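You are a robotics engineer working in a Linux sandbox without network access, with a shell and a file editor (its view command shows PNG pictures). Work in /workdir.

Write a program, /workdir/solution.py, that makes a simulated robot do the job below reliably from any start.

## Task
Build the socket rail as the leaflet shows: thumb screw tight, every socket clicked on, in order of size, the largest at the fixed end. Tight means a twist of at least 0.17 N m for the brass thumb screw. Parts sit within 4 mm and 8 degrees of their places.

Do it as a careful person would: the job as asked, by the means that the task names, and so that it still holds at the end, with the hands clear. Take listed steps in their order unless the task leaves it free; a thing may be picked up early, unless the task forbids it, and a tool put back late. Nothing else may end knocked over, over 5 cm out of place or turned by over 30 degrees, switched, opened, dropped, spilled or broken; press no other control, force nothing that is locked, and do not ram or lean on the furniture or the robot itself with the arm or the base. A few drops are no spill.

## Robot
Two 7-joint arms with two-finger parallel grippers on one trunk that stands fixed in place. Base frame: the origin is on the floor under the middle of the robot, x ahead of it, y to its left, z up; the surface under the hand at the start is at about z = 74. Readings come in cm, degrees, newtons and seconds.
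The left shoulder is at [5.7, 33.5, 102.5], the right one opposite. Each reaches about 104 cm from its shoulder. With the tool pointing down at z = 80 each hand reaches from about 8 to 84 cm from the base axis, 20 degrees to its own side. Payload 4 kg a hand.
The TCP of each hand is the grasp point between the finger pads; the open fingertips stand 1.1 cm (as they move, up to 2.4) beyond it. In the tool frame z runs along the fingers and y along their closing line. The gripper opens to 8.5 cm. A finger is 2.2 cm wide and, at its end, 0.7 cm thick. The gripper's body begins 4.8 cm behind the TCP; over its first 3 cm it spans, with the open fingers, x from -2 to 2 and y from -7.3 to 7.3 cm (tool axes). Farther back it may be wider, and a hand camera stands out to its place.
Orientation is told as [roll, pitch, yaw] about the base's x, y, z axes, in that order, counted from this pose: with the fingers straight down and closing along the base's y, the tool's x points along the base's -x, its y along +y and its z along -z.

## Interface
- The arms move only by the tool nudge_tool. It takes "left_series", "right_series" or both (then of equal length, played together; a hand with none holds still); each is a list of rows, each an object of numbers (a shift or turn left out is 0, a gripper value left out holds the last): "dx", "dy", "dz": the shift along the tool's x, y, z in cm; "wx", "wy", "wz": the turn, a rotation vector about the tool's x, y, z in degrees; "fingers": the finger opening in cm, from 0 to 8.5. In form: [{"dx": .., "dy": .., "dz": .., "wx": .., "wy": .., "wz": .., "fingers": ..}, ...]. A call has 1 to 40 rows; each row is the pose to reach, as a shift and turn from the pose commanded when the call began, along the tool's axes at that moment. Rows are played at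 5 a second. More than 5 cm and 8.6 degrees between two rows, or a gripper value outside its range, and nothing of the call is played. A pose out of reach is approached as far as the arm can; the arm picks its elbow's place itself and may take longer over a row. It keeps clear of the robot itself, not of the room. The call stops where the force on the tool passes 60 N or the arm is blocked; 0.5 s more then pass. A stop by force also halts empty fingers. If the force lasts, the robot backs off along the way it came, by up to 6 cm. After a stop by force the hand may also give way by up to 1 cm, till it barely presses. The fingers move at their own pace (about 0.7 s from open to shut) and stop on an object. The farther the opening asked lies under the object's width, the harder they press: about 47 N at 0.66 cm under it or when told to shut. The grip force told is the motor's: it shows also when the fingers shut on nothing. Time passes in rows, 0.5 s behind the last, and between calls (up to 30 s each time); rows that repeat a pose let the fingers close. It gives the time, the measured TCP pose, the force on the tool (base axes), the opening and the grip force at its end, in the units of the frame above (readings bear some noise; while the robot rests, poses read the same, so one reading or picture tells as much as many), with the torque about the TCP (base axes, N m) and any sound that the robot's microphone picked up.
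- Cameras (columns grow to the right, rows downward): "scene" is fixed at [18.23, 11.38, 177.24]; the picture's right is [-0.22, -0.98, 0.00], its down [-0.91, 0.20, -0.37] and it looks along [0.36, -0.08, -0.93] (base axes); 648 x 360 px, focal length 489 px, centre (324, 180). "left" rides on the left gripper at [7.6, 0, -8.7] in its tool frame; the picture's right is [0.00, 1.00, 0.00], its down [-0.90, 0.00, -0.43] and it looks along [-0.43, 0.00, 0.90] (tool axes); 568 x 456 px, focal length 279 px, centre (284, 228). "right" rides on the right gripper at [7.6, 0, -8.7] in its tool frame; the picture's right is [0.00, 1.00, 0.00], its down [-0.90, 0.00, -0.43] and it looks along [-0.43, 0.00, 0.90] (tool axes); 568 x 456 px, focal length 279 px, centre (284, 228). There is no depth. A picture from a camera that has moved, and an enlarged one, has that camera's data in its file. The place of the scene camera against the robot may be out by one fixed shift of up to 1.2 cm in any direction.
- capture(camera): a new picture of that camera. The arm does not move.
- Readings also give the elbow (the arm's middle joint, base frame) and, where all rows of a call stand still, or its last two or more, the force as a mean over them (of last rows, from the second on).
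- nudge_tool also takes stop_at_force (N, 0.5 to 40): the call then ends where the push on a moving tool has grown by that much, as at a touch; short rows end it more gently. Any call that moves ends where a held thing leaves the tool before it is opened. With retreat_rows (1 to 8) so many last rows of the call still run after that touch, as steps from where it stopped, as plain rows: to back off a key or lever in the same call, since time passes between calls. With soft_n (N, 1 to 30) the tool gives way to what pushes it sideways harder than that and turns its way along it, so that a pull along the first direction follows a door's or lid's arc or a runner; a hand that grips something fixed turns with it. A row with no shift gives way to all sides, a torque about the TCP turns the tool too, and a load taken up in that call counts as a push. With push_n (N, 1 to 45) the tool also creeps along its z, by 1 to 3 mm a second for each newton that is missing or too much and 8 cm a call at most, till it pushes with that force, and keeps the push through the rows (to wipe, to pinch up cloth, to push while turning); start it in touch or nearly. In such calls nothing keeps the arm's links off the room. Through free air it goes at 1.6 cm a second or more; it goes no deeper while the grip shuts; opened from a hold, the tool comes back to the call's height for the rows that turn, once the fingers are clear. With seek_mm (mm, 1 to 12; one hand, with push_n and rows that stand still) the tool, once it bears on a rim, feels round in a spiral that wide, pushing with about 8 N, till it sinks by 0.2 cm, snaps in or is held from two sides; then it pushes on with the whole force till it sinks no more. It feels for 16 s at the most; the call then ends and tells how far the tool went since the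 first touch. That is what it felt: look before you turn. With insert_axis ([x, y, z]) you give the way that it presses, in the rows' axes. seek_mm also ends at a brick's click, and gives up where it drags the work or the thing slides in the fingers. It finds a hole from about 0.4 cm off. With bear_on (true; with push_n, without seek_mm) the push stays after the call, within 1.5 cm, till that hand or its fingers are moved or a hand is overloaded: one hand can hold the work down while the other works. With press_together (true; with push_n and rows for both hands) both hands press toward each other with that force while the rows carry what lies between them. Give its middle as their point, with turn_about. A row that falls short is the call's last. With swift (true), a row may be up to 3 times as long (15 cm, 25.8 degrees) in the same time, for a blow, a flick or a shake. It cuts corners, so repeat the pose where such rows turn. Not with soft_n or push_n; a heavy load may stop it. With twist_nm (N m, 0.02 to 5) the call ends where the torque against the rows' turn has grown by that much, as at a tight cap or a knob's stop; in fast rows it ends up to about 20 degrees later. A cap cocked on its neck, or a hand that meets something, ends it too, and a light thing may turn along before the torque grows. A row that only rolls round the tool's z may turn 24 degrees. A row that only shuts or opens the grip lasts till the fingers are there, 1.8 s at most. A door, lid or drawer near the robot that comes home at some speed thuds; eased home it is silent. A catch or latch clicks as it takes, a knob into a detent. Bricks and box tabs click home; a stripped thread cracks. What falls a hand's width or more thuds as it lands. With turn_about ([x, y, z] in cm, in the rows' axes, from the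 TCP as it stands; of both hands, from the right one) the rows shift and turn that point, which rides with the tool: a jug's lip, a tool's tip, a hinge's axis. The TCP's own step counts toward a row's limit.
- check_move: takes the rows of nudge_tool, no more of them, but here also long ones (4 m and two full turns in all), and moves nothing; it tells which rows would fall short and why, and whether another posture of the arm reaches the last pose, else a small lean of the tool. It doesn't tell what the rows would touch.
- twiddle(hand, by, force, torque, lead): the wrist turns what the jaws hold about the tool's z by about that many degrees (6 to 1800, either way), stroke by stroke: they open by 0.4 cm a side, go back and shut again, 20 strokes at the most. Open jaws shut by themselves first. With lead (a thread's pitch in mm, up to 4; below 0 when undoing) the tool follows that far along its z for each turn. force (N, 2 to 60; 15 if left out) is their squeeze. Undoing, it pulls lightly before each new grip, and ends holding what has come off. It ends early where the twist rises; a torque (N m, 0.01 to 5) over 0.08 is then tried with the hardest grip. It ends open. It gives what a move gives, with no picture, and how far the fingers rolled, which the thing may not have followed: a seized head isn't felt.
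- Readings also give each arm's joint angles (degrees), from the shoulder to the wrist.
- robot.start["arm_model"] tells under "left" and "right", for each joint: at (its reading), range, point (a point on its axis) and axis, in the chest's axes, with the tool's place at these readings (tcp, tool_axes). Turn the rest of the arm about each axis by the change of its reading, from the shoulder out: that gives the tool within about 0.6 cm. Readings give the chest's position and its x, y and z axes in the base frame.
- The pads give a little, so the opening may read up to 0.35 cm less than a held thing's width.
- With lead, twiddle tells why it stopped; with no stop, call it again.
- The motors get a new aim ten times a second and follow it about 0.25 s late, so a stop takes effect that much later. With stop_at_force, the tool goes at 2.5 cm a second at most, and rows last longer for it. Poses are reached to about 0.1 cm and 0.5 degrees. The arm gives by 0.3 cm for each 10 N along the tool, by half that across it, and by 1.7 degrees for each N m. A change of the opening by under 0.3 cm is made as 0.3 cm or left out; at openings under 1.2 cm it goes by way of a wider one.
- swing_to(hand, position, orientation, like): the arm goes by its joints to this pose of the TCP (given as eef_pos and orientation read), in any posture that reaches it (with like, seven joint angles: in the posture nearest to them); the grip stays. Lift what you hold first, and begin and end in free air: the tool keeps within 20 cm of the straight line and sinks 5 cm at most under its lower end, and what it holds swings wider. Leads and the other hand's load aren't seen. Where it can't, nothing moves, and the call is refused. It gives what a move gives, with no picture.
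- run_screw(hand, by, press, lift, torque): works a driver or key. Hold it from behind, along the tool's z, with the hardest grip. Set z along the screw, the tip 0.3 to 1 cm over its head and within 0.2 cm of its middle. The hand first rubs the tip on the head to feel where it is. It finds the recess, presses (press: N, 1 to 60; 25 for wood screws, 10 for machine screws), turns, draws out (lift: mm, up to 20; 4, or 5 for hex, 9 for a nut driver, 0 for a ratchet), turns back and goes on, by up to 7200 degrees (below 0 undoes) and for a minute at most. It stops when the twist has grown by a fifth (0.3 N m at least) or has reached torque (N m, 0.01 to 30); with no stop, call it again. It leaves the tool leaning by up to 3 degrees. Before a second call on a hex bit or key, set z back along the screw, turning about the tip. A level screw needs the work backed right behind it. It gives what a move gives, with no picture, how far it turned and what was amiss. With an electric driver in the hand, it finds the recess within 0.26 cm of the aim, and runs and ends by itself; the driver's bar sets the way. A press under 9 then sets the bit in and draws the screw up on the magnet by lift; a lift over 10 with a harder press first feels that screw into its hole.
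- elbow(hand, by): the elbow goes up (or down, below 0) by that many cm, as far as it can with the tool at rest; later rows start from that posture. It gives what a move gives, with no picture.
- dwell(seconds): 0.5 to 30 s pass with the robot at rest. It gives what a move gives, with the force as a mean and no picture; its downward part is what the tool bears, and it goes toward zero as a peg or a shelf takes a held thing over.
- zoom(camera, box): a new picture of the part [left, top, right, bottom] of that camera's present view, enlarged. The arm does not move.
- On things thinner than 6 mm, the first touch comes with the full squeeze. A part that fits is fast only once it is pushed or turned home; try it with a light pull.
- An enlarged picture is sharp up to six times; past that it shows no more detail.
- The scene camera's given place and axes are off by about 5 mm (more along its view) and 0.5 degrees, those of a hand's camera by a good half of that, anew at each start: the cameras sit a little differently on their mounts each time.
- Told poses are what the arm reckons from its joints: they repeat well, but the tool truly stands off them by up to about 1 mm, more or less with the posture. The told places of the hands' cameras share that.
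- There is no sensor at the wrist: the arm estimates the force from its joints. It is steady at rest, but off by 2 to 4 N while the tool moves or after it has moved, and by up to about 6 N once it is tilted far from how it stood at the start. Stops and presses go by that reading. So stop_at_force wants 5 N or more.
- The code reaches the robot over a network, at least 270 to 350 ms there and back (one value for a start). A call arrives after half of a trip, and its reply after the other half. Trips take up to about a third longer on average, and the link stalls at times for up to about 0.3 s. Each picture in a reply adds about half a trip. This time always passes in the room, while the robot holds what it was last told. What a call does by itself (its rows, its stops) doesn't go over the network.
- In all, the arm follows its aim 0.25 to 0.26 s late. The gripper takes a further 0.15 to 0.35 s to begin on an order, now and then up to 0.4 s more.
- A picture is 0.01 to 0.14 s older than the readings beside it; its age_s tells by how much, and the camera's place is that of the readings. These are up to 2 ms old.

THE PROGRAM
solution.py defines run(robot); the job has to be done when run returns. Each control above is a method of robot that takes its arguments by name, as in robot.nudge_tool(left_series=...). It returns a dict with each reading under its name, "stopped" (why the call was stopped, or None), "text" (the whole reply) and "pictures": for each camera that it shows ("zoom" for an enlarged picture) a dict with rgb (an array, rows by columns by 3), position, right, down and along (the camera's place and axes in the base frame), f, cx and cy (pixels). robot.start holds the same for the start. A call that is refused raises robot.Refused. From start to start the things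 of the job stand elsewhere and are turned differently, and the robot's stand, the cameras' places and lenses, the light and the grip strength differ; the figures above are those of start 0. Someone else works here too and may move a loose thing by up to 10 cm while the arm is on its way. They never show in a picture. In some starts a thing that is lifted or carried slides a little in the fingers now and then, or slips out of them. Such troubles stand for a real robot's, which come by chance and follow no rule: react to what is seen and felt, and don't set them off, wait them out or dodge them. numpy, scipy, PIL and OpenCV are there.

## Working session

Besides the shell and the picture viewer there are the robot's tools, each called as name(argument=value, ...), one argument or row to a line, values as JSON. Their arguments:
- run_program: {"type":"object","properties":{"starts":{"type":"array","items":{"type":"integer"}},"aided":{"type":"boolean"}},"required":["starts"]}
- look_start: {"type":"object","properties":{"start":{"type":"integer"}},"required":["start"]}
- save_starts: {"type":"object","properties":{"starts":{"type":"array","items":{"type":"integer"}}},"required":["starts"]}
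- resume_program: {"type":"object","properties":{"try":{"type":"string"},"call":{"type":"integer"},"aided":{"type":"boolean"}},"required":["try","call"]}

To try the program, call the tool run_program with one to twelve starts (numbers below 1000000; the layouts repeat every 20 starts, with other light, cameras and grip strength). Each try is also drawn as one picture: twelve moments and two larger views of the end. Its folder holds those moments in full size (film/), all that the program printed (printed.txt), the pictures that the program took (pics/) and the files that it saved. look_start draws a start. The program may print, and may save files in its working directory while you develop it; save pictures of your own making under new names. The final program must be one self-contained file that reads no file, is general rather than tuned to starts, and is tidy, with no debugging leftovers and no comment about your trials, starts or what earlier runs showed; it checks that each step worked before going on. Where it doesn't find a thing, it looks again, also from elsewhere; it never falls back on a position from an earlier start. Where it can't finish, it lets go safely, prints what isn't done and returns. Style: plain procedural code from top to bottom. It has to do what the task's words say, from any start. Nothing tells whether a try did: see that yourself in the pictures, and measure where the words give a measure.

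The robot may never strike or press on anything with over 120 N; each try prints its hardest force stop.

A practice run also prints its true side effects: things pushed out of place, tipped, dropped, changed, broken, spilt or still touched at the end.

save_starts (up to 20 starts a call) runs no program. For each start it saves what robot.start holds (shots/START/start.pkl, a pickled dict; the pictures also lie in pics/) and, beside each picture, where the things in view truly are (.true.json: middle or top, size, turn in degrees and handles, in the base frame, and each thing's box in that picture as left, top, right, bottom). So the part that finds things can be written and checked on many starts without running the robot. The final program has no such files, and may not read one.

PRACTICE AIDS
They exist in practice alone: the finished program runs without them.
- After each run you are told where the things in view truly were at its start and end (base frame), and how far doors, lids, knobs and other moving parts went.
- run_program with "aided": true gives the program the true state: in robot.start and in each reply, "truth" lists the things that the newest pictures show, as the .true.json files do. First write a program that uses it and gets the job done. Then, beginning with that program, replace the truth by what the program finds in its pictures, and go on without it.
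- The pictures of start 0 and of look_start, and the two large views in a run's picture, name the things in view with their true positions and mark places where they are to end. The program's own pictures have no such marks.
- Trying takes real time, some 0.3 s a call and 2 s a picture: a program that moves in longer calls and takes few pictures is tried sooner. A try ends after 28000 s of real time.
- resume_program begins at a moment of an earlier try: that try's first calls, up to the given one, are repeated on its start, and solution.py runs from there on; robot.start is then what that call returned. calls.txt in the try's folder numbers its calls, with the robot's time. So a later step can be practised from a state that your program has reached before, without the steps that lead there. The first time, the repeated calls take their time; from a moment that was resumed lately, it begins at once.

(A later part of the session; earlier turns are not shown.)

```bash
cd /workdir && grep -v "^ *view" runs/022_start874/trace.txt | grep -A3 '> look_at #970' | cut -c1-150; cat src/p[0-9]*.py > solution.py && cmp solution.py bak/final_h.py && python -c "import solution; print('imports ok')" && wc -l solution.py && echo "long lines: $(awk 'length>120' solution.py | wc -l)" && grep -n "open(\|pickle\|truth\|print(\|import " solution.py && python - <<'E'
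import ast,re
s=open('/workdir/solution.py').read(); t=ast.parse(s)
names=[n.name for n in t.body if isinstance(n,(ast.FunctionDef,ast.ClassDef))]
for n in t.body:
    if isinstance(n,ast.Assign):
        names+=[x.id for tg in n.targets for x in ast.walk(tg) if isinstance(x,ast.Name) and isinstance(x.ctx,ast.Store)]
print('unused:',[n for n in names if len(re.findall(r'\b'+n+r'\b',s))<2])
print('defined twice:',{n for n in names if names.count(n)>1})
print([l.strip() for l in s.split('\n') if '#' in l and '-----' not in l])
E
```

```text
> look_at #970 [40.5  17.5  75.89]
 #971 nudge l  [41.34 18.98 85.52] [ 0.2 59.7 59.9] F [-3.8  0.6 -1.1] Mz 0.58 w 8.5
 = <socket 10 [40.59 17.63 75.95] t0 m0.83/0.00>
> take_stock #978
imports ok
1734 solution.py
long lines: 0
6:from collections import Counter
7:from functools import lru_cache
9:import cv2
10:import numpy as np
11:from scipy import ndimage
12:from scipy.spatial import ConvexHull
13:from scipy.spatial.transform import Rotation
1709:            print(f'{name}: {setback}')
1732:        print(setback)
1734:    print('Not mounted: ' + ', '.join(left) if left else 'The socket rail is built.')
unused: ['run']
defined twice: set()
["# What is known: the robot and its last reading, the arms' models and the cameras' calibration ('pads'),", "# the rail's pose, the loose 'parts', the 'mounted' ones, the 'held' one and the 'place' last worked at.", "# A part's origin is the middle of its underside, and its z points up when it is mounted.", "# The rail's origin is its open end on the board, and its x points to the fixed end.", 'SAG = 0.017  # cm by which the tool yields away from the shoulder for each newton that it presses down', "# A hold is a part in the tool's axes. A goal tells where and how tilted a part may be set down."]
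```

```bash
cd /workdir && cmp solution.py bak/final_h.py && wc -l solution.py && python -c "import solution" && echo ok
```

```text
1734 solution.py
ok
```

run_program(
  starts=[1000,1021,1043,1064,1087,1108,1129,1152,1173,1196,1219,1230],
)

```text
start 1000: the program ran to its end; ended at 2073 s after 930 calls; force stops 1, the hardest at 60 N; side effects: none; picture: runs/023_start1000/film.png
truly, at the start (base frame, cm): red rail clip middle [65.8, -2.1, 76.4], turned -4.0 degrees; red rail clip middle [72.9, 0.2, 76.4], turned 50.0 degrees; red rail clip middle [68.4, -36.5, 75.2], turned -107.0 degrees; red rail clip middle [59.8, -31.2, 76.4], turned 52.0 degrees; red rail clip middle [62.3, -13.0, 76.4], turned -149.0 degrees; red rail clip middle [63.7, 3.9, 76.4], turned -110.0 degrees; red rail clip middle [70.1, -28.3, 76.4], turned -80.0 degrees; red rail clip middle [78.8, -29.4, 76.0], turned -173.0 degrees; black rail stop middle [45.9, -7.0, 76.3], turned -133.0 degrees; twenty-four millimetre impact socket middle [62.2, 26.7, 77.1], turned -90.0 degrees; twenty-two millimetre impact socket middle [70.1, 8.3, 77.1], turned -36.0 degrees; twenty-one millimetre impact socket middle [69.9, 35.9, 76.7], turned -134.0 degrees; nineteen millimetre impact socket middle [62.2, 20.1, 77.1], turned -90.0 degrees; seventeen millimetre impact socket middle [60.8, 39.6, 75.3], turned -12.0 degrees; fifteen millimetre impact socket middle [68.8, 20.1, 77.1], turned -90.0 degrees; thirteen millimetre impact socket middle [60.7, 10.9, 76.4], turned -70.0 degrees
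truly, at the end (base frame, cm): red rail clip middle [54.3, 15.3, 77.1], turned -90.0 degrees; red rail clip middle [54.2, -3.7, 77.1], turned 90.0 degrees; red rail clip middle [54.2, 11.5, 77.1], turned -90.0 degrees; red rail clip middle [54.3, -7.6, 77.1], turned -90.0 degrees; black rail stop middle [54.2, -10.8, 77.0], turned -90.0 degrees; twenty-four millimetre impact socket middle [54.2, 19.2, 79.0], turned 178.0 degrees; twenty-two millimetre impact socket middle [54.3, 15.3, 79.0], turned -89.0 degrees; twenty-one millimetre impact socket middle [54.2, 11.5, 79.0], turned 92.0 degrees; nineteen millimetre impact socket middle [54.2, 7.7, 79.0], turned -179.0 degrees; seventeen millimetre impact socket middle [54.2, 3.9, 79.0], turned 93.0 degrees; fifteen millimetre impact socket middle [54.2, 0.1, 79.0], turned -180.0 degrees; thirteen millimetre impact socket middle [54.2, -3.7, 79.0], turned 0.0 degrees; ten millimetre impact socket middle [54.3, -7.6, 79.0], turned 1.0 degrees; brass thumb screw middle [54.3, -10.9, 77.7], turned 43.0 degrees
The socket rail is built.

start 1021: the program ran to its end; ended at 2201 s after 966 calls; force stops 0; side effects: none; picture: runs/023_start1021/film.png
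truly, at the start (base frame, cm): red rail clip middle [68.3, 3.9, 76.4], turned 177.0 degrees; red rail clip middle [64.8, -10.6, 76.4], turned 42.0 degrees; red rail clip middle [74.9, -28.0, 76.4], turned 25.0 degrees; red rail clip middle [76.4, -37.8, 76.4], turned 48.0 degrees; red rail clip middle [74.4, -18.5, 76.4], turned -140.0 degrees; red rail clip middle [64.0, -3.5, 76.4], turned -159.0 degrees; red rail clip middle [60.7, -40.1, 76.1], turned 74.0 degrees; red rail clip middle [65.7, -33.5, 76.4], turned 66.0 degrees; black rail stop middle [44.4, -25.8, 75.8], turned -127.0 degrees; twenty-four millimetre impact socket middle [64.0, 21.7, 77.1], turned 99.0 degrees; twenty-two millimetre impact socket middle [68.8, 8.5, 77.1], turned -90.0 degrees; twenty-one millimetre impact socket middle [67.9, 34.9, 75.5], turned 104.0 degrees; nineteen millimetre impact socket middle [59.9, 14.5, 76.6], turned -87.0 degrees; seventeen millimetre impact socket middle [61.2, 32.0, 76.5], turned -170.0 degrees; fifteen millimetre impact socket middle [71.8, 15.3, 76.4], turned 36.0 degrees; thirteen millimetre impact socket middle [62.2, 5.8, 76.4], turned 147.0 degrees
truly, at the end (base frame, cm): red rail clip middle [54.2, -8.7, 77.1], turned 89.0 degrees; red rail clip middle [54.2, 10.3, 77.1], turned 90.0 degrees; red rail clip middle [54.2, -12.5, 77.1], turned -90.0 degrees; red rail clip middle [54.2, 14.2, 77.1], turned -90.0 degrees; black rail stop middle [54.2, -15.8, 77.0], turned -92.0 degrees; twenty-four millimetre impact socket middle [54.2, 14.2, 79.0], turned -2.0 degrees; twenty-two millimetre impact socket middle [54.2, 10.3, 79.0], turned -178.0 degrees; twenty-one millimetre impact socket middle [54.2, 6.5, 79.0], turned 90.0 degrees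; nineteen millimetre impact socket middle [54.2, 2.7, 79.0], turned -1.0 degrees; seventeen millimetre impact socket middle [54.2, -1.1, 79.0], turned 88.0 degrees; fifteen millimetre impact socket middle [54.2, -4.9, 79.0], turned 0.0 degrees; thirteen millimetre impact socket middle [54.2, -8.7, 79.0], turned -2.0 degrees; ten millimetre impact socket middle [54.2, -12.5, 79.0], turned 88.0 degrees; brass thumb screw middle [54.2, -15.9, 77.7], turned 9.0 degrees
clip: the clip slipped out of the fingers
screw: the screw slipped out of the fingers
The socket rail is built.

start 1043: the program ran to its end; ended at 2288 s after 1012 calls; force stops 0; side effects: none; picture: runs/023_start1043/film.png
truly, at the start (base frame, cm): red rail clip middle [66.3, -19.9, 76.4], turned 120.0 degrees; red rail clip middle [70.9, -29.2, 76.4], turned 61.0 degrees; red rail clip middle [64.5, -39.5, 76.4], turned -55.0 degrees; red rail clip middle [74.6, -38.9, 76.4], turned -166.0 degrees; red rail clip middle [63.3, -7.8, 76.4], turned -15.0 degrees; red rail clip middle [73.3, -8.5, 76.4], turned 31.0 degrees; red rail clip middle [58.7, -38.3, 76.4], turned -77.0 degrees; red rail clip middle [58.8, -44.1, 76.4], turned 124.0 degrees; black rail stop middle [42.7, -15.7, 75.4], turned 72.0 degrees; twenty-four millimetre impact socket middle [62.2, 16.7, 77.1], turned -90.0 degrees; twenty-two millimetre impact socket middle [65.3, 2.5, 77.1], turned -26.0 degrees; twenty-one millimetre impact socket middle [72.1, 25.6, 76.7], turned -9.0 degrees; nineteen millimetre impact socket middle [59.3, 10.8, 76.6], turned 38.0 degrees; seventeen millimetre impact socket middle [63.3, 26.9, 76.5], turned -38.0 degrees; fifteen millimetre impact socket middle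 [68.8, 10.1, 77.1], turned -90.0 degrees; thirteen millimetre impact socket middle [58.6, 4.8, 76.4], turned 0.0 degrees
truly, at the end (base frame, cm): red rail clip middle [54.2, -10.0, 77.1], turned 90.0 degrees; red rail clip middle [54.2, -6.2, 77.1], turned 90.0 degrees; red rail clip middle [54.3, -2.4, 77.1], turned -90.0 degrees; red rail clip middle [54.2, 9.0, 77.1], turned -90.0 degrees; red rail clip middle [54.2, 5.2, 77.1], turned -90.0 degrees; red rail clip middle [54.2, -17.7, 77.1], turned 90.0 degrees; red rail clip middle [54.2, -13.8, 77.1], turned -91.0 degrees; red rail clip middle [54.2, 1.4, 77.1], turned 90.0 degrees; black rail stop middle [54.3, -21.0, 77.0], turned 89.0 degrees; twenty-four millimetre impact socket middle [54.2, 9.0, 79.0], turned -180.0 degrees; twenty-two millimetre impact socket middle [54.2, 5.2, 79.0], turned -89.0 degrees; twenty-one millimetre impact socket middle [54.2, 1.4, 79.0], turned 91.0 degrees; nineteen millimetre impact socket middle [54.3, -2.4, 79.0], turned 3.0 degrees; seventeen millimetre impact socket middle [54.2, -6.2, 79.0], turned 92.0 degrees; fifteen millimetre impact socket middle [54.2, -10.0, 79.0], turned 1.0 degrees; thirteen millimetre impact socket middle [54.2, -13.8, 79.0], turned 1.0 degrees
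socket 19: the socket 19 slipped out of the fingers
socket 15: the socket 15 is not where it was
socket 13: the socket 13 slipped out of the fingers
The socket rail is built.

start 1064: the program ran to its end; ended at 2338 s after 1043 calls; force stops 0; side effects: none; picture: runs/023_start1064/film.png
truly, at the start (base frame, cm): red rail clip middle [73.6, -13.9, 76.4], turned -131.0 degrees; red rail clip middle [67.0, 2.5, 76.4], turned -64.0 degrees; red rail clip middle [58.8, -20.8, 76.4], turned -39.0 degrees; red rail clip middle [65.4, -28.7, 76.4], turned 139.0 degrees; red rail clip middle [74.4, 0.3, 76.4], turned -139.0 degrees; red rail clip middle [61.0, 3.8, 76.4], turned -55.0 degrees; red rail clip middle [68.4, -17.7, 76.4], turned -90.0 degrees; red rail clip middle [72.8, -25.4, 76.4], turned -126.0 degrees; black rail stop middle [56.3, -32.4, 75.4], turned 22.0 degrees; twenty-four millimetre impact socket middle [60.9, 34.0, 77.1], turned -11.0 degrees; twenty-two millimetre impact socket middle [66.8, 13.6, 77.1], turned 9.0 degrees; twenty-one millimetre impact socket middle [70.2, 40.2, 76.7], turned -45.0 degrees; nineteen millimetre impact socket middle [60.0, 25.9, 76.6], turned -105.0 degrees; seventeen millimetre impact socket middle [58.8, 40.9, 76.5], turned 33.0 degrees; fifteen millimetre impact socket middle [68.8, 27.8, 76.4], turned -81.0 degrees; thirteen millimetre impact socket middle [59.3, 17.5, 76.4], turned -12.0 degrees
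truly, at the end (base frame, cm): red rail clip middle [54.2, 1.3, 77.1], turned -90.0 degrees; red rail clip middle [54.2, 8.9, 77.1], turned -90.0 degrees; red rail clip middle [54.2, 16.5, 77.1], turned -90.0 degrees; red rail clip middle [54.2, -2.5, 77.1], turned -90.0 degrees; red rail clip middle [54.2, 5.1, 77.1], turned -90.0 degrees; red rail clip middle [54.2, 12.7, 77.1], turned -90.0 degrees; black rail stop middle [54.2, -6.0, 77.0], turned -90.0 degrees; twenty-four millimetre impact socket middle [54.3, 24.1, 79.0], turned -90.0 degrees; twenty-two millimetre impact socket middle [54.2, 20.3, 79.0], turned -92.0 degrees; twenty-one millimetre impact socket middle [54.2, 16.5, 79.0], turned 179.0 degrees; nineteen millimetre impact socket middle [54.2, 12.7, 79.0], turned -178.0 degrees; seventeen millimetre impact socket middle [54.2, 8.9, 79.0], turned 178.0 degrees; fifteen millimetre impact socket middle [54.2, 5.1, 79.0], turned -178.0 degrees; thirteen millimetre impact socket middle [54.2, 1.3, 79.0], turned 2.0 degrees; ten millimetre impact socket middle [54.2, -2.5, 79.0], turned 180.0 degrees; brass thumb screw middle [54.2, -5.9, 77.7], turned 11.0 degrees
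The socket rail is built.

start 1087: the program ran to its end; ended at 2601 s after 1171 calls; force stops 0; side effects: none; picture: runs/023_start1087/film.png
truly, at the start (base frame, cm): red rail clip middle [75.4, -2.0, 76.4], turned -92.0 degrees; red rail clip middle [66.9, -15.8, 76.4], turned -15.0 degrees; red rail clip middle [81.5, -29.8, 76.4], turned 24.0 degrees; red rail clip middle [65.6, -30.8, 76.4], turned 11.0 degrees; red rail clip middle [65.6, 3.0, 76.4], turned 36.0 degrees; red rail clip middle [79.0, -13.2, 76.4], turned 105.0 degrees; red rail clip middle [67.7, -38.6, 76.4], turned -143.0 degrees; red rail clip middle [80.1, -40.1, 76.1], turned 113.0 degrees; black rail stop middle [47.8, -26.3, 75.4], turned 98.0 degrees; twenty-four millimetre impact socket middle [68.7, 21.4, 77.1], turned -1.0 degrees; twenty-two millimetre impact socket middle [74.3, 10.8, 77.1], turned -92.0 degrees; twenty-one millimetre impact socket middle [72.5, 32.3, 76.7], turned -133.0 degrees; nineteen millimetre impact socket middle [67.2, 15.1, 77.1], turned -90.0 degrees; seventeen millimetre impact socket middle [71.0, 42.4, 75.3], turned 50.0 degrees; fifteen millimetre impact socket middle [73.8, 15.1, 77.1], turned -90.0 degrees; thirteen millimetre impact socket middle [69.1, 9.4, 76.4], turned 25.0 degrees
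truly, at the end (base frame, cm): red rail clip middle [59.3, -4.9, 77.1], turned -90.0 degrees; red rail clip middle [59.3, 6.5, 77.1], turned -90.0 degrees; red rail clip middle [59.3, -1.1, 77.1], turned 90.0 degrees; red rail clip middle [59.3, 10.3, 77.1], turned 90.0 degrees; red rail clip middle [59.4, 14.1, 77.1], turned 90.0 degrees; red rail clip middle [59.2, -12.7, 77.1], turned 90.0 degrees; red rail clip middle [59.3, 2.7, 77.1], turned -90.0 degrees; red rail clip middle [59.2, -8.9, 77.1], turned 90.0 degrees; black rail stop middle [59.3, -15.9, 77.0], turned -90.0 degrees; twenty-four millimetre impact socket middle [59.4, 14.1, 79.0], turned -92.0 degrees; twenty-two millimetre impact socket middle [59.3, 10.3, 79.0], turned -91.0 degrees; twenty-one millimetre impact socket middle [59.3, 6.5, 79.0], turned 89.0 degrees; nineteen millimetre impact socket middle [59.3, 2.7, 79.0], turned -178.0 degrees; seventeen millimetre impact socket middle [59.3, -1.1, 79.0], turned -89.0 degrees; fifteen millimetre impact socket middle [59.2, -4.9, 79.0], turned 177.0 degrees; thirteen millimetre impact socket middle [59.2, -8.9, 79.0], turned -91.0 degrees
clip: the clip slipped out of the fingers
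stop: the right arm has no clear way
screw: the screw slipped out of the fingers
socket 24: the socket 24 slipped out of the fingers
socket 24: the socket 24 slipped out of the fingers
socket 22: something is in the way of the socket 22
socket 22: swing_to was refused: it found no way there; nothing moved
socket 21: the socket 21 slipped out of the fingers
socket 17: the fingers closed to 0.0 cm on the socket 17
The socket rail is built.

start 1108: the program ran to its end; ended at 2143 s after 956 calls; force stops 0; side effects: none; picture: runs/023_start1108/film.png
truly, at the start (base frame, cm): red rail clip middle [65.4, -9.0, 76.4], turned -118.0 degrees; red rail clip middle [64.6, -20.9, 76.4], turned 176.0 degrees; red rail clip middle [80.7, -28.1, 76.4], turned -117.0 degrees; red rail clip middle [70.4, -32.7, 76.4], turned 171.0 degrees; red rail clip middle [72.9, -3.8, 76.4], turned 95.0 degrees; red rail clip middle [78.4, -18.8, 76.4], turned -51.0 degrees; red rail clip middle [65.6, -38.8, 76.4], turned -150.0 degrees; red rail clip middle [82.2, -36.3, 76.4], turned -156.0 degrees; black rail stop middle [51.7, -12.2, 76.3], turned 156.0 degrees; twenty-four millimetre impact socket middle [64.2, 23.4, 77.1], turned -157.0 degrees; twenty-two millimetre impact socket middle [71.5, 6.9, 77.1], turned 78.0 degrees; twenty-one millimetre impact socket middle [72.6, 26.6, 76.7], turned -32.0 degrees; nineteen millimetre impact socket middle [65.3, 15.3, 76.6], turned 76.0 degrees; seventeen millimetre impact socket middle [67.2, 28.3, 77.1], turned -90.0 degrees; fifteen millimetre impact socket middle [77.8, 15.5, 76.4], turned 122.0 degrees; thirteen millimetre impact socket middle [65.8, 9.5, 76.4], turned 46.0 degrees
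truly, at the end (base frame, cm): red rail clip middle [59.2, 2.8, 77.1], turned -90.0 degrees; red rail clip middle [59.2, 10.4, 77.1], turned 90.0 degrees; red rail clip middle [59.3, -8.7, 77.1], turned -90.0 degrees; red rail clip middle [59.3, 14.2, 77.1], turned -90.0 degrees; red rail clip middle [59.2, -4.8, 77.1], turned 90.0 degrees; red rail clip middle [59.3, -12.6, 77.1], turned -90.0 degrees; red rail clip middle [59.3, 6.6, 77.1], turned -90.0 degrees; red rail clip middle [59.2, -1.0, 77.1], turned -90.0 degrees; black rail stop middle [59.3, -15.8, 77.0], turned 90.0 degrees; twenty-four millimetre impact socket middle [59.3, 14.2, 79.0], turned 93.0 degrees; twenty-two millimetre impact socket middle [59.2, 10.4, 79.0], turned 0.0 degrees; twenty-one millimetre impact socket middle [59.3, 6.6, 79.0], turned 93.0 degrees; nineteen millimetre impact socket middle [59.2, 2.8, 79.0], turned 92.0 degrees; seventeen millimetre impact socket middle [59.2, -1.0, 79.0], turned 178.0 degrees; fifteen millimetre impact socket middle [59.2, -4.8, 79.0], turned 1.0 degrees; thirteen millimetre impact socket middle [59.3, -8.7, 79.0], turned 0.0 degrees
clip: the fingers closed to 0.0 cm on the clip
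The socket rail is built.

start 1129: the program ran to its end; ended at 2104 s after 945 calls; force stops 0; side effects: none; picture: runs/023_start1129/film.png
truly, at the start (base frame, cm): red rail clip middle [61.5, -5.9, 76.4], turned 81.0 degrees; red rail clip middle [74.6, -5.1, 76.4], turned -177.0 degrees; red rail clip middle [73.9, -34.7, 76.4], turned -144.0 degrees; red rail clip middle [62.6, -37.2, 76.4], turned 67.0 degrees; red rail clip middle [69.5, 1.9, 76.4], turned 157.0 degrees; red rail clip middle [67.6, -25.0, 76.4], turned 20.0 degrees; red rail clip middle [73.8, -26.8, 76.4], turned -8.0 degrees; red rail clip middle [60.4, -27.7, 76.4], turned 28.0 degrees; black rail stop middle [57.1, -35.3, 76.3], turned -151.0 degrees; twenty-four millimetre impact socket middle [62.2, 21.7, 77.1], turned -90.0 degrees; twenty-two millimetre impact socket middle [72.1, 10.6, 77.1], turned 173.0 degrees; twenty-one millimetre impact socket middle [68.0, 37.9, 75.6], turned 51.0 degrees; nineteen millimetre impact socket middle [60.5, 15.6, 76.6], turned 147.0 degrees; seventeen millimetre impact socket middle [60.0, 29.2, 76.5], turned 93.0 degrees; fifteen millimetre impact socket middle [68.8, 15.1, 77.1], turned -90.0 degrees; thirteen millimetre impact socket middle [58.8, 9.4, 76.4], turned 67.0 degrees
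truly, at the end (base frame, cm): red rail clip middle [54.2, 2.8, 77.1], turned 90.0 degrees; red rail clip middle [54.2, -12.5, 77.1], turned 90.0 degrees; red rail clip middle [54.2, -8.7, 77.1], turned 90.0 degrees; black rail stop middle [54.3, -15.8, 77.0], turned -90.0 degrees; twenty-four millimetre impact socket middle [54.2, 14.2, 79.0], turned -180.0 degrees; twenty-two millimetre impact socket middle [54.2, 10.4, 79.0], turned -88.0 degrees; twenty-one millimetre impact socket middle [54.2, 6.6, 79.0], turned -177.0 degrees; nineteen millimetre impact socket middle [54.2, 2.8, 79.0], turned 2.0 degrees; seventeen millimetre impact socket middle [54.2, -1.0, 79.0], turned 93.0 degrees; fifteen millimetre impact socket middle [54.2, -4.9, 79.0], turned -178.0 degrees; thirteen millimetre impact socket middle [54.2, -8.7, 79.0], turned 0.0 degrees; ten millimetre impact socket middle [54.2, -12.5, 79.0], turned -2.0 degrees; brass thumb screw middle [54.2, -15.9, 77.7], turned -80.0 degrees
The socket rail is built.

start 1152: the program ran to its end; ended at 2279 s after 1003 calls; force stops 0; side effects: none; picture: runs/023_start1152/film.png
truly, at the start (base frame, cm): red rail clip middle [63.6, -11.7, 76.4], turned -86.0 degrees; red rail clip middle [72.4, 13.5, 76.4], turned 6.0 degrees; red rail clip middle [67.2, -20.4, 76.4], turned 107.0 degrees; red rail clip middle [82.6, -27.1, 76.4], turned 46.0 degrees; red rail clip middle [79.3, 13.9, 76.4], turned -32.0 degrees; red rail clip middle [64.1, 5.4, 76.4], turned 93.0 degrees; red rail clip middle [68.2, -26.8, 76.4], turned -94.0 degrees; red rail clip middle [75.6, -30.0, 76.2], turned -127.0 degrees; black rail stop middle [52.5, -6.5, 76.3], turned -147.0 degrees; twenty-four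 millimetre impact socket middle [67.2, 31.7, 77.1], turned -90.0 degrees; twenty-two millimetre impact socket middle [73.8, 18.5, 77.1], turned -90.0 degrees; twenty-one millimetre impact socket middle [71.9, 41.1, 76.7], turned -76.0 degrees; nineteen millimetre impact socket middle [67.2, 25.1, 77.1], turned -90.0 degrees; seventeen millimetre impact socket middle [64.4, 37.7, 76.5], turned -81.0 degrees; fifteen millimetre impact socket middle [71.7, 24.0, 76.4], turned 11.0 degrees; thirteen millimetre impact socket middle [65.1, 19.8, 76.4], turned -27.0 degrees
truly, at the end (base frame, cm): red rail clip middle [59.3, 20.4, 77.1], turned -91.0 degrees; red rail clip middle [59.2, 5.2, 77.1], turned -90.0 degrees; red rail clip middle [59.2, 12.8, 77.1], turned 90.0 degrees; red rail clip middle [59.2, 9.0, 77.1], turned 90.0 degrees; red rail clip middle [59.2, 1.4, 77.1], turned -90.0 degrees; red rail clip middle [59.3, 24.2, 77.1], turned 90.0 degrees; red rail clip middle [59.2, 16.6, 77.1], turned -90.0 degrees; red rail clip middle [59.2, -2.4, 77.1], turned -90.0 degrees; black rail stop middle [59.2, -5.9, 77.0], turned -90.0 degrees; twenty-four millimetre impact socket middle [59.3, 24.2, 79.0], turned -177.0 degrees; twenty-two millimetre impact socket middle [59.3, 20.4, 79.0], turned 176.0 degrees; twenty-one millimetre impact socket middle [59.2, 16.6, 79.0], turned 91.0 degrees; nineteen millimetre impact socket middle [59.2, 12.8, 79.0], turned -177.0 degrees; seventeen millimetre impact socket middle [59.2, 9.0, 79.0], turned 93.0 degrees; fifteen millimetre impact socket middle [59.2, 5.2, 79.0], turned -1.0 degrees; thirteen millimetre impact socket middle [59.2, 1.4, 79.0], turned 3.0 degrees
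clip: the clip is not where it was
stop: the stop does not show at its place
stop: the stop is not where it was
The socket rail is built.

start 1173: the program ran to its end; ended at 2390 s after 1028 calls; force stops 0; side effects: none; picture: runs/023_start1173/film.png
truly, at the start (base frame, cm): red rail clip middle [71.3, -1.8, 76.4], turned -179.0 degrees; red rail clip middle [62.2, -14.7, 76.4], turned -134.0 degrees; red rail clip middle [66.5, -30.7, 76.4], turned 27.0 degrees; red rail clip middle [74.1, -28.6, 76.4], turned 27.0 degrees; red rail clip middle [66.0, -5.6, 76.4], turned -15.0 degrees; red rail clip middle [69.9, -18.3, 76.4], turned 26.0 degrees; red rail clip middle [61.6, -36.1, 76.4], turned -90.0 degrees; red rail clip middle [67.7, -40.8, 75.2], turned -174.0 degrees; black rail stop middle [55.0, -26.9, 76.3], turned 177.0 degrees; twenty-four millimetre impact socket middle [63.6, 24.4, 77.1], turned 47.0 degrees; twenty-two millimetre impact socket middle [70.9, 7.2, 77.1], turned 42.0 degrees; twenty-one millimetre impact socket middle [73.2, 31.7, 76.7], turned 90.0 degrees; nineteen millimetre impact socket middle [60.4, 16.1, 76.6], turned 1.0 degrees; seventeen millimetre impact socket middle [59.4, 31.8, 76.5], turned -92.0 degrees; fifteen millimetre impact socket middle [67.6, 17.3, 76.4], turned -130.0 degrees; thirteen millimetre impact socket middle [61.1, 4.0, 76.4], turned 142.0 degrees
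truly, at the end (base frame, cm): red rail clip middle [54.2, -12.5, 77.1], turned 90.0 degrees; red rail clip middle [54.2, 2.8, 77.1], turned -90.0 degrees; red rail clip middle [54.2, -8.7, 77.1], turned 89.0 degrees; black rail stop middle [54.2, -15.8, 77.0], turned -91.0 degrees; twenty-four millimetre impact socket middle [54.3, 14.2, 79.0], turned -1.0 degrees; twenty-two millimetre impact socket middle [54.3, 10.4, 79.0], turned 0.0 degrees; twenty-one millimetre impact socket middle [54.3, 6.6, 79.0], turned 88.0 degrees; nineteen millimetre impact socket middle [54.2, 2.8, 79.0], turned 0.0 degrees; seventeen millimetre impact socket middle [54.2, -1.0, 79.0], turned 88.0 degrees; fifteen millimetre impact socket middle [54.2, -4.8, 79.0], turned 0.0 degrees; thirteen millimetre impact socket middle [54.2, -8.7, 79.0], turned -1.0 degrees; ten millimetre impact socket middle [54.2, -12.5, 79.0], turned -91.0 degrees; brass thumb screw middle [54.3, -15.9, 77.7], turned -24.0 degrees
clip: the fingers closed to 0.0 cm on the clip
clip: the clip is not where it was
screw: the screw is not where it was
socket 19: there is no room to set the socket 19 down
The socket rail is built.

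start 1196: the program ran to its end; ended at 2314 s after 1008 calls; force stops 0; side effects: none; picture: runs/023_start1196/film.png
truly, at the start (base frame, cm): red rail clip middle [73.0, -4.6, 76.4], turned -71.0 degrees; red rail clip middle [74.6, -21.4, 76.4], turned 75.0 degrees; red rail clip middle [70.4, -40.5, 75.9], turned 90.0 degrees; red rail clip middle [62.7, -39.1, 76.4], turned 36.0 degrees; red rail clip middle [60.5, 1.8, 76.4], turned 42.0 degrees; red rail clip middle [63.3, -4.9, 76.4], turned 0.0 degrees; red rail clip middle [75.8, -33.2, 76.4], turned 143.0 degrees; red rail clip middle [69.7, -26.5, 76.4], turned -106.0 degrees; black rail stop middle [52.6, -25.1, 76.3], turned -169.0 degrees; twenty-four millimetre impact socket middle [59.7, 22.9, 77.1], turned 13.0 degrees; twenty-two millimetre impact socket middle [73.1, 10.6, 77.1], turned 107.0 degrees; twenty-one millimetre impact socket middle [72.6, 34.4, 76.1], turned 102.0 degrees; nineteen millimetre impact socket middle [62.2, 15.1, 77.1], turned -90.0 degrees; seventeen millimetre impact socket middle [66.4, 31.3, 76.5], turned 90.0 degrees; fifteen millimetre impact socket middle [68.8, 15.1, 77.1], turned -90.0 degrees; thirteen millimetre impact socket middle [63.6, 10.6, 76.4], turned 144.0 degrees
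truly, at the end (base frame, cm): red rail clip middle [54.3, -8.8, 77.1], turned 90.0 degrees; red rail clip middle [54.3, -12.7, 77.1], turned 90.0 degrees; red rail clip middle [54.3, -4.9, 77.1], turned 90.0 degrees; red rail clip middle [54.4, 14.2, 77.1], turned 90.0 degrees; red rail clip middle [54.3, 10.3, 77.1], turned -90.0 degrees; black rail stop middle [54.3, -15.9, 77.0], turned -89.0 degrees; twenty-four millimetre impact socket middle [54.4, 14.2, 79.0], turned -89.0 degrees; twenty-two millimetre impact socket middle [54.3, 10.3, 79.0], turned 179.0 degrees; twenty-one millimetre impact socket middle [54.3, 6.5, 79.0], turned 93.0 degrees; nineteen millimetre impact socket middle [54.3, 2.7, 79.0], turned -179.0 degrees; seventeen millimetre impact socket middle [54.3, -1.1, 79.0], turned 89.0 degrees; fifteen millimetre impact socket middle [54.3, -4.9, 79.0], turned -179.0 degrees; thirteen millimetre impact socket middle [54.3, -8.8, 79.0], turned 91.0 degrees; ten millimetre impact socket middle [54.3, -12.7, 79.0], turned 2.0 degrees; brass thumb screw middle [54.3, -15.9, 77.7], turned 94.0 degrees
clip: the fingers closed to 0.0 cm on the clip
clip: the clip does not show at its place
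The socket rail is built.

start 1219: the program ran to its end; ended at 2322 s after 1002 calls; force stops 0; side effects: none; picture: runs/023_start1219/film.png
truly, at the start (base frame, cm): red rail clip middle [59.4, 4.9, 76.4], turned -15.0 degrees; red rail clip middle [69.0, -1.8, 76.4], turned 77.0 degrees; red rail clip middle [61.4, -28.4, 76.4], turned 160.0 degrees; red rail clip middle [74.4, -35.1, 76.1], turned -58.0 degrees; red rail clip middle [64.4, 11.8, 76.4], turned 96.0 degrees; red rail clip middle [60.4, -14.5, 76.4], turned -83.0 degrees; red rail clip middle [81.4, -23.4, 75.1], turned 93.0 degrees; red rail clip middle [67.8, -24.0, 76.4], turned -75.0 degrees; black rail stop middle [55.0, -23.0, 76.3], turned 139.0 degrees; twenty-four millimetre impact socket middle [60.1, 27.7, 77.1], turned -99.0 degrees; twenty-two millimetre impact socket middle [70.8, 11.6, 77.1], turned -177.0 degrees; twenty-one millimetre impact socket middle [67.1, 39.8, 76.1], turned 47.0 degrees; nineteen millimetre impact socket middle [62.2, 20.1, 77.1], turned -90.0 degrees; seventeen millimetre impact socket middle [60.5, 35.8, 76.5], turned 78.0 degrees; fifteen millimetre impact socket middle [72.9, 17.8, 76.4], turned 5.0 degrees; thirteen millimetre impact socket middle [59.9, 10.8, 76.4], turned 176.0 degrees
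truly, at the end (base frame, cm): red rail clip middle [54.2, 15.3, 77.1], turned -89.0 degrees; red rail clip middle [54.2, 11.5, 77.1], turned 90.0 degrees; red rail clip middle [54.3, -3.7, 77.1], turned -90.0 degrees; red rail clip middle [54.2, 0.1, 77.1], turned 90.0 degrees; red rail clip middle [54.2, -7.6, 77.1], turned -90.0 degrees; black rail stop middle [54.2, -10.9, 77.0], turned 90.0 degrees; twenty-four millimetre impact socket middle [54.2, 19.2, 79.0], turned -179.0 degrees; twenty-two millimetre impact socket middle [54.2, 15.3, 79.0], turned -176.0 degrees; twenty-one millimetre impact socket middle [54.2, 11.5, 79.0], turned 92.0 degrees; nineteen millimetre impact socket middle [54.2, 7.7, 79.0], turned -178.0 degrees; seventeen millimetre impact socket middle [54.2, 3.9, 79.0], turned 93.0 degrees; fifteen millimetre impact socket middle [54.2, 0.1, 79.0], turned 3.0 degrees; thirteen millimetre impact socket middle [54.2, -3.7, 79.1], turned 89.0 degrees; ten millimetre impact socket middle [54.2, -7.6, 79.0], turned -92.0 degrees; brass thumb screw middle [54.2, -10.9, 77.7], turned -119.0 degrees
socket 17: the socket 17 slipped out of the fingers
socket 13: the socket 13 slipped out of the fingers
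The socket rail is built.

start 1230: the program ran to its end; ended at 2161 s after 951 calls; force stops 0; side effects: none; picture: runs/023_start1230/film.png
truly, at the start (base frame, cm): red rail clip middle [62.4, 2.7, 76.4], turned -88.0 degrees; red rail clip middle [59.6, -12.6, 76.4], turned 167.0 degrees; red rail clip middle [65.9, -30.8, 75.7], turned -1.0 degrees; red rail clip middle [75.8, -30.2, 76.0], turned -23.0 degrees; red rail clip middle [63.0, 8.9, 76.4], turned 154.0 degrees; red rail clip middle [72.8, -9.4, 76.4], turned -86.0 degrees; red rail clip middle [57.0, -31.1, 75.2], turned 179.0 degrees; red rail clip middle [64.7, -23.0, 76.4], turned -47.0 degrees; black rail stop middle [42.5, -8.9, 75.3], turned 169.0 degrees; twenty-four millimetre impact socket middle [63.4, 33.3, 77.1], turned 136.0 degrees; twenty-two millimetre impact socket middle [69.8, 14.2, 77.1], turned -55.0 degrees; twenty-one millimetre impact socket middle [68.2, 39.1, 76.7], turned -120.0 degrees; nineteen millimetre impact socket middle [62.2, 25.1, 77.1], turned -90.0 degrees; seventeen millimetre impact socket middle [61.8, 41.1, 76.5], turned -167.0 degrees; fifteen millimetre impact socket middle [67.5, 21.8, 76.4], turned -58.0 degrees; thirteen millimetre impact socket middle [61.4, 19.4, 76.4], turned 95.0 degrees
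truly, at the end (base frame, cm): red rail clip middle [54.2, 12.6, 77.1], turned -90.0 degrees; red rail clip middle [54.2, 20.2, 77.1], turned -90.0 degrees; red rail clip middle [54.2, 1.2, 77.1], turned 90.0 degrees; red rail clip middle [54.2, -2.6, 77.1], turned 90.0 degrees; red rail clip middle [54.2, 8.8, 77.1], turned 90.0 degrees; red rail clip middle [54.2, 5.0, 77.1], turned -90.0 degrees; red rail clip middle [54.2, 24.0, 77.1], turned -90.0 degrees; red rail clip middle [54.2, 16.4, 77.1], turned -90.0 degrees; black rail stop middle [54.3, -5.9, 77.0], turned -90.0 degrees; twenty-four millimetre impact socket middle [54.2, 24.0, 79.0], turned 91.0 degrees; twenty-two millimetre impact socket middle [54.2, 20.2, 79.0], turned -88.0 degrees; twenty-one millimetre impact socket middle [54.2, 16.4, 79.0], turned 90.0 degrees; nineteen millimetre impact socket middle [54.2, 12.6, 79.0], turned -178.0 degrees; seventeen millimetre impact socket middle [54.2, 8.8, 79.0], turned 93.0 degrees; fifteen millimetre impact socket middle [54.2, 5.0, 79.0], turned 3.0 degrees; thirteen millimetre impact socket middle [54.2, 1.3, 79.0], turned -1.0 degrees
clip: the clip is not where it was
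The socket rail is built.
```

```bash
cd /workdir && cmp solution.py bak/final_h.py && echo same && ls runs/023_start1087 runs/023_start1087/film && head -5 runs/023_start1087/calls.txt && grep -n -i "twiddle" runs/023_start1087/calls.txt | cut -c1-400
```

```text
same
runs/023_start1087:
calls.txt
film
film.png
pics
printed.txt
solution.py

runs/023_start1087/film:
00_0s.png
01_57s.png
02_144s.png
03_230s.png
04_360s.png
05_559s.png
06_853s.png
07_1059s.png
08_1349s.png
09_1665s.png
10_2272s.png
11_2601s.png
1 5.4 s swing_to
2 8.4 s swing_to
3 8.8 s zoom
4 9.3 s zoom
5 14.5 s swing_to
544:544 1280.3 s twiddle
545:545 1335.0 s twiddle
546:546 1347.3 s twiddle
```

View /workdir/runs/023_start1087/film.png

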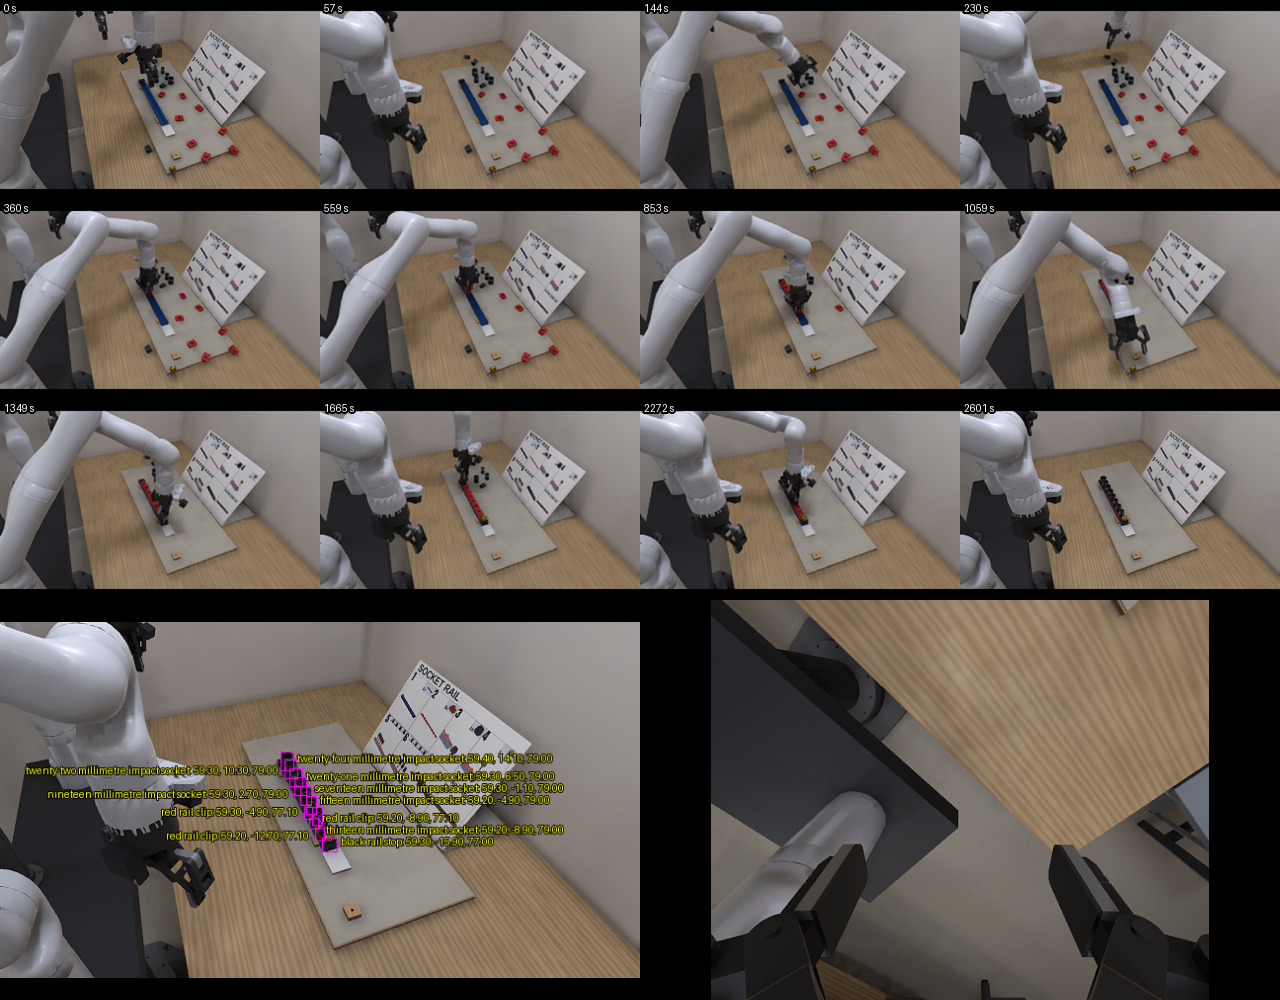

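```bash
cd /workdir && python - <<'E'
from PIL import Image, ImageDraw
import glob
S=[1043,1087,1108,1152,1230,1000]
for s in S:
    f=sorted(glob.glob(f'runs/023_start{s}/film/*.png'))[-1]
    im=Image.open(f); print(s,f,im.size)
    p=sorted(glob.glob(f'runs/023_start{s}/pics/*.png')); print(len(p),p[-4:])
    print(open(f'runs/023_start{s}/calls.txt').read().splitlines()[-8:])
E
grep -n "def run" -A75 solution.py | tail -90
```

```text
1043 runs/023_start1043/film/11_2288s.png (640, 400)
178 ['runs/023_start1043/pics/968_zoom.png', 'runs/023_start1043/pics/972_zoom.png', 'runs/023_start1043/pics/981_zoom.png', 'runs/023_start1043/pics/983_zoom.png']
['1005 2272.5 s nudge_tool', '1006 2275.3 s nudge_tool', '1007 2278.1 s nudge_tool', '1008 2281.0 s nudge_tool', '1009 2282.4 s nudge_tool', '1010 2284.5 s nudge_tool', '1011 2284.8 s zoom', '1012 2288.2 s swing_to']
1087 runs/023_start1087/film/11_2601s.png (640, 400)
199 ['runs/023_start1087/pics/980_zoom.png', 'runs/023_start1087/pics/982_zoom.png', 'runs/023_start1087/pics/985_zoom.png', 'runs/023_start1087/pics/989_zoom.png']
['1163 2584.5 s nudge_tool', '1164 2587.3 s nudge_tool', '1165 2590.2 s nudge_tool', '1166 2593.0 s nudge_tool', '1167 2594.4 s nudge_tool', '1168 2596.4 s nudge_tool', '1169 2596.8 s zoom', '1170 2600.4 s swing_to']
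1108 runs/023_start1108/film/11_2143s.png (640, 400)
161 ['runs/023_start1108/pics/970_zoom.png', 'runs/023_start1108/pics/986_zoom.png', 'runs/023_start1108/pics/995_zoom.png', 'runs/023_start1108/pics/997_zoom.png']
['949 2126.6 s nudge_tool', '950 2129.4 s nudge_tool', '951 2132.2 s nudge_tool', '952 2135.0 s nudge_tool', '953 2136.5 s nudge_tool', '954 2138.5 s nudge_tool', '955 2138.8 s zoom', '956 2142.6 s swing_to']
1152 runs/023_start1152/film/11_2279s.png (640, 400)
165 ['runs/023_start1152/pics/974_zoom.png', 'runs/023_start1152/pics/976_zoom.png', 'runs/023_start1152/pics/996_zoom.png', 'runs/023_start1152/pics/998_zoom.png']
['996 2262.3 s nudge_tool', '997 2265.2 s nudge_tool', '998 2268.0 s nudge_tool', '999 2270.9 s nudge_tool', '1000 2272.3 s nudge_tool', '1001 2274.2 s nudge_tool', '1002 2274.6 s zoom', '1003 2279.0 s swing_to']
1230 runs/023_start1230/film/11_2161s.png (640, 400)
162 ['runs/023_start1230/pics/966_zoom.png', 'runs/023_start1230/pics/983_zoom.png', 'runs/023_start1230/pics/992_zoom.png', 'runs/023_start1230/pics/994_zoom.png']
['944 2144.9 s nudge_tool', '945 2147.8 s nudge_tool', '946 2150.6 s nudge_tool', '947 2153.4 s nudge_tool', '948 2154.9 s nudge_tool', '949 2156.9 s nudge_tool', '950 2157.2 s zoom', '951 2161.1 s swing_to']
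1000 runs/023_start1000/film/11_2073s.png (640, 400)
154 ['runs/023_start1000/pics/951_zoom.png', 'runs/023_start1000/pics/960_zoom.png', 'runs/023_start1000/pics/962_zoom.png', 'runs/023_start1000/pics/995_zoom.png']
['923 2056.6 s nudge_tool', '924 2059.4 s nudge_tool', '925 2062.2 s nudge_tool', '926 2065.1 s nudge_tool', '927 2066.5 s nudge_tool', '928 2068.5 s nudge_tool', '929 2068.9 s zoom', '930 2072.4 s swing_to']
150-STOP_HOLE = [(ring(0.385, 2.2, 20), Z)]
151-SHAPES = {
152-    'clip': make_shape(CLIP),
153-    'clip top': make_shape(CLIP[2:]),
154-    'stop': make_shape(STOP, STOP_HOLE),
155-    'stop top': make_shape(STOP[2:], STOP_HOLE),
156-    'screw': make_shape([lathe((0.23, 0), (0.29, 0.06), (0.29, 2.6))] + SCREW_HEAD),
157-    'screw head': make_shape(SCREW_HEAD),
158-    'socket': make_shape([lathe((SOCKET_RADIUS - 0.1, 0), (SOCKET_RADIUS, 0.1),
159-                                (SOCKET_RADIUS, 3.7), (SOCKET_RADIUS - 0.1, 3.8))]),
160-}
161-
162-LIPS = [np.array([[x, side * y, z] for z in (1.22, 1.43)
163-                  for x, y in ((0, 1.7), (RAIL_LENGTH, 1.7), (RAIL_LENGTH, 0.85), (0.5, 0.85), (0, 1.03))])
164-        for side in (1, -1)]
165-WALLS = [block((0, RAIL_LENGTH), (side * 1.7, side * 1.48), (RAIL_FLOOR, 1.22)) for side in (1, -1)]
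166-PROFILE = [block((0, RAIL_LENGTH + 1.6), (-1.7, 1.7), (0, RAIL_FLOOR))] + WALLS + LIPS
167-END_CAP = block((RAIL_LENGTH, RAIL_LENGTH + 1.6), (-1.7, 1.7), (RAIL_FLOOR, 2.3))
168-LOADING_BLOCK = block((-6.2, -0.04), (-2.2, 2.2), (0, RAIL_FLOOR))
169-SHAPES['rail'] = make_shape(PROFILE + [END_CAP, LOADING_BLOCK],
170-                            [(ring(0.3, RAIL_FLOOR, 16) + THREAD_AT * X, Z)], spacing=0.25)
171-
172-NEST = [block(xs, (side * 1.75, side * 2.85), (0, 1.0)) for xs in ((2.3, 5.6), (29.5, 32.8)) for side in (1, -1)]
173-NEST.append(block((35.0, 36.3), (-1.6, 1.6), (0, 1.0)))
174-HOLDER = block((-17.95, -14.95), (0.65, 3.65), (0, 1.3))
175-BOARD = block((-21.7, 49.9), (-23.2, 8.4), (-BOARD_THICKNESS, 0))
176-TABLE = block((-45.7, 74.3), (-43.8, 34.2), (-BOARD_THICKNESS - 1, -BOARD_THICKNESS))
177-LEAFLET = [block((-6.9, 35.5), (-23.6 - 0.2 * z, -40), (-BOARD_THICKNESS, z + 4)) for z in range(0, 25, 4)]
178-SIDE_WALL = block((74.5, 110), (-70, 70), (-BOARD_THICKNESS, 120))
179-
180-
181-def fingertip(opening):
182-    """How far the fingertips stand beyond the TCP."""
183-    return np.sqrt(5.7 ** 2 - (opening / 2 - 0.55) ** 2) - 3.27
184-
185-
186-def gripper_pieces(opening):
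187-    """The fingers and their linkage, in the tool's axes."""
188-    tip, y = fingertip(opening), opening / 2
189-    pieces = []
190-    for side in (1, -1):
191-        for sections in (((0.81, y, y + 0.66, tip), (1.1, y, y + 0.66, tip - 0.29)),
192-                         ((1.1, y, y + 0.66, tip - 0.29), (1.1, y, y + 0.66, tip - 3.75)),
193-                         ((0.75, y + 0.66, y + 1.22, tip - 0.6), (0.75, y + 0.66, y + 1.35, tip - 3.75)),
194-                         ((1.35, y, y + 1.4, tip - 3.5), (1.4, y, y + 2.9, tip - 4.6)),
195-                         ((1.7, y * 0.8, y + 2.9, tip - 4.6), (1.95, 0, 7.3, -7.3))):
196-            faces = [block((-x, x), (side * a, side * b), (z,)) for x, a, b, z in sections]
197-            pieces.append(np.stack(faces, 1).reshape(8, 3))
198-    return pieces + [block((-2, 2), (-3.7, 3.7), (-4.8, -10))]
199-
200-
201-WRIST_PIECES = [block((-2, 2), (-7.3, 7.3), (-7.3, -9.5)), block((-5.2, -2), (-1.5, 1.5), (-8.3, -12)),
202-                block((2, 9.6), (-1.6, 1.6), (-8.2, -11.6)), block((0, 8), (-4.5, 4.5), (-13.3, -16.7)),
203-                block((-4.2, 4.2), (-4.2, 4.2), (-10, -28))]
204-
205-
206-def pad_shape(opening):
207-    a = np.linspace(0, np.pi / 2, 7)
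208-    tip = fingertip(opening) - 0.01
209-    outline = [(side * (0.61 + 0.49 * np.cos(t)), tip - 0.49 + 0.49 * np.sin(t)) for side in (1, -1) for t in a]
210-    outline += [(side * 1.1, tip - 3.75) for side in (1, -1)]
211-    return make_shape([np.array([[x, side * (opening / 2 + y), z] for x, z in outline for y in (0, 0.66)])
212-                       for side in (1, -1)])
213-
214-
215-def stretched(part):
216-    return part['Q'] * [part.get('wide', 1), part.get('wide', 1), 1]
--
1713:def run(robot):
1714-    world.clear()
1715-    world.update(robot=robot, reading=robot.start, rail=None, parts=[], mounted=[], held=None, refused=[],
1716-                 misgrips=[], clicked=False, arms={hand: make_arm(robot.start, hand) for hand in HANDS},
1717-                 pads={hand: {'p': np.zeros(3), 'Q': np.eye(3)} for hand in HANDS})
1718-    world['parked'] = {hand: reading(hand, 'joint angles') for hand in HANDS}
1719-    try:
1720-        for hand in HANDS:
1721-            make_way_for(hand)
1722-            calibrate_camera(hand)
1723-        locate_rail()
1724-        world['place'] = world['rail']['p']
1725-        for name in STEPS:
1726-            if not attempt(name):
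1727-                break
1728-        make_safe()
1729-        for hand in HANDS:
1730-            make_way_for(hand)
1731-    except (Setback, ValueError) as setback:
1732-        print(setback)
1733-    left = STEPS[len(world['mounted']):]
1734-    print('Not mounted: ' + ', '.join(left) if left else 'The socket rail is built.')
```

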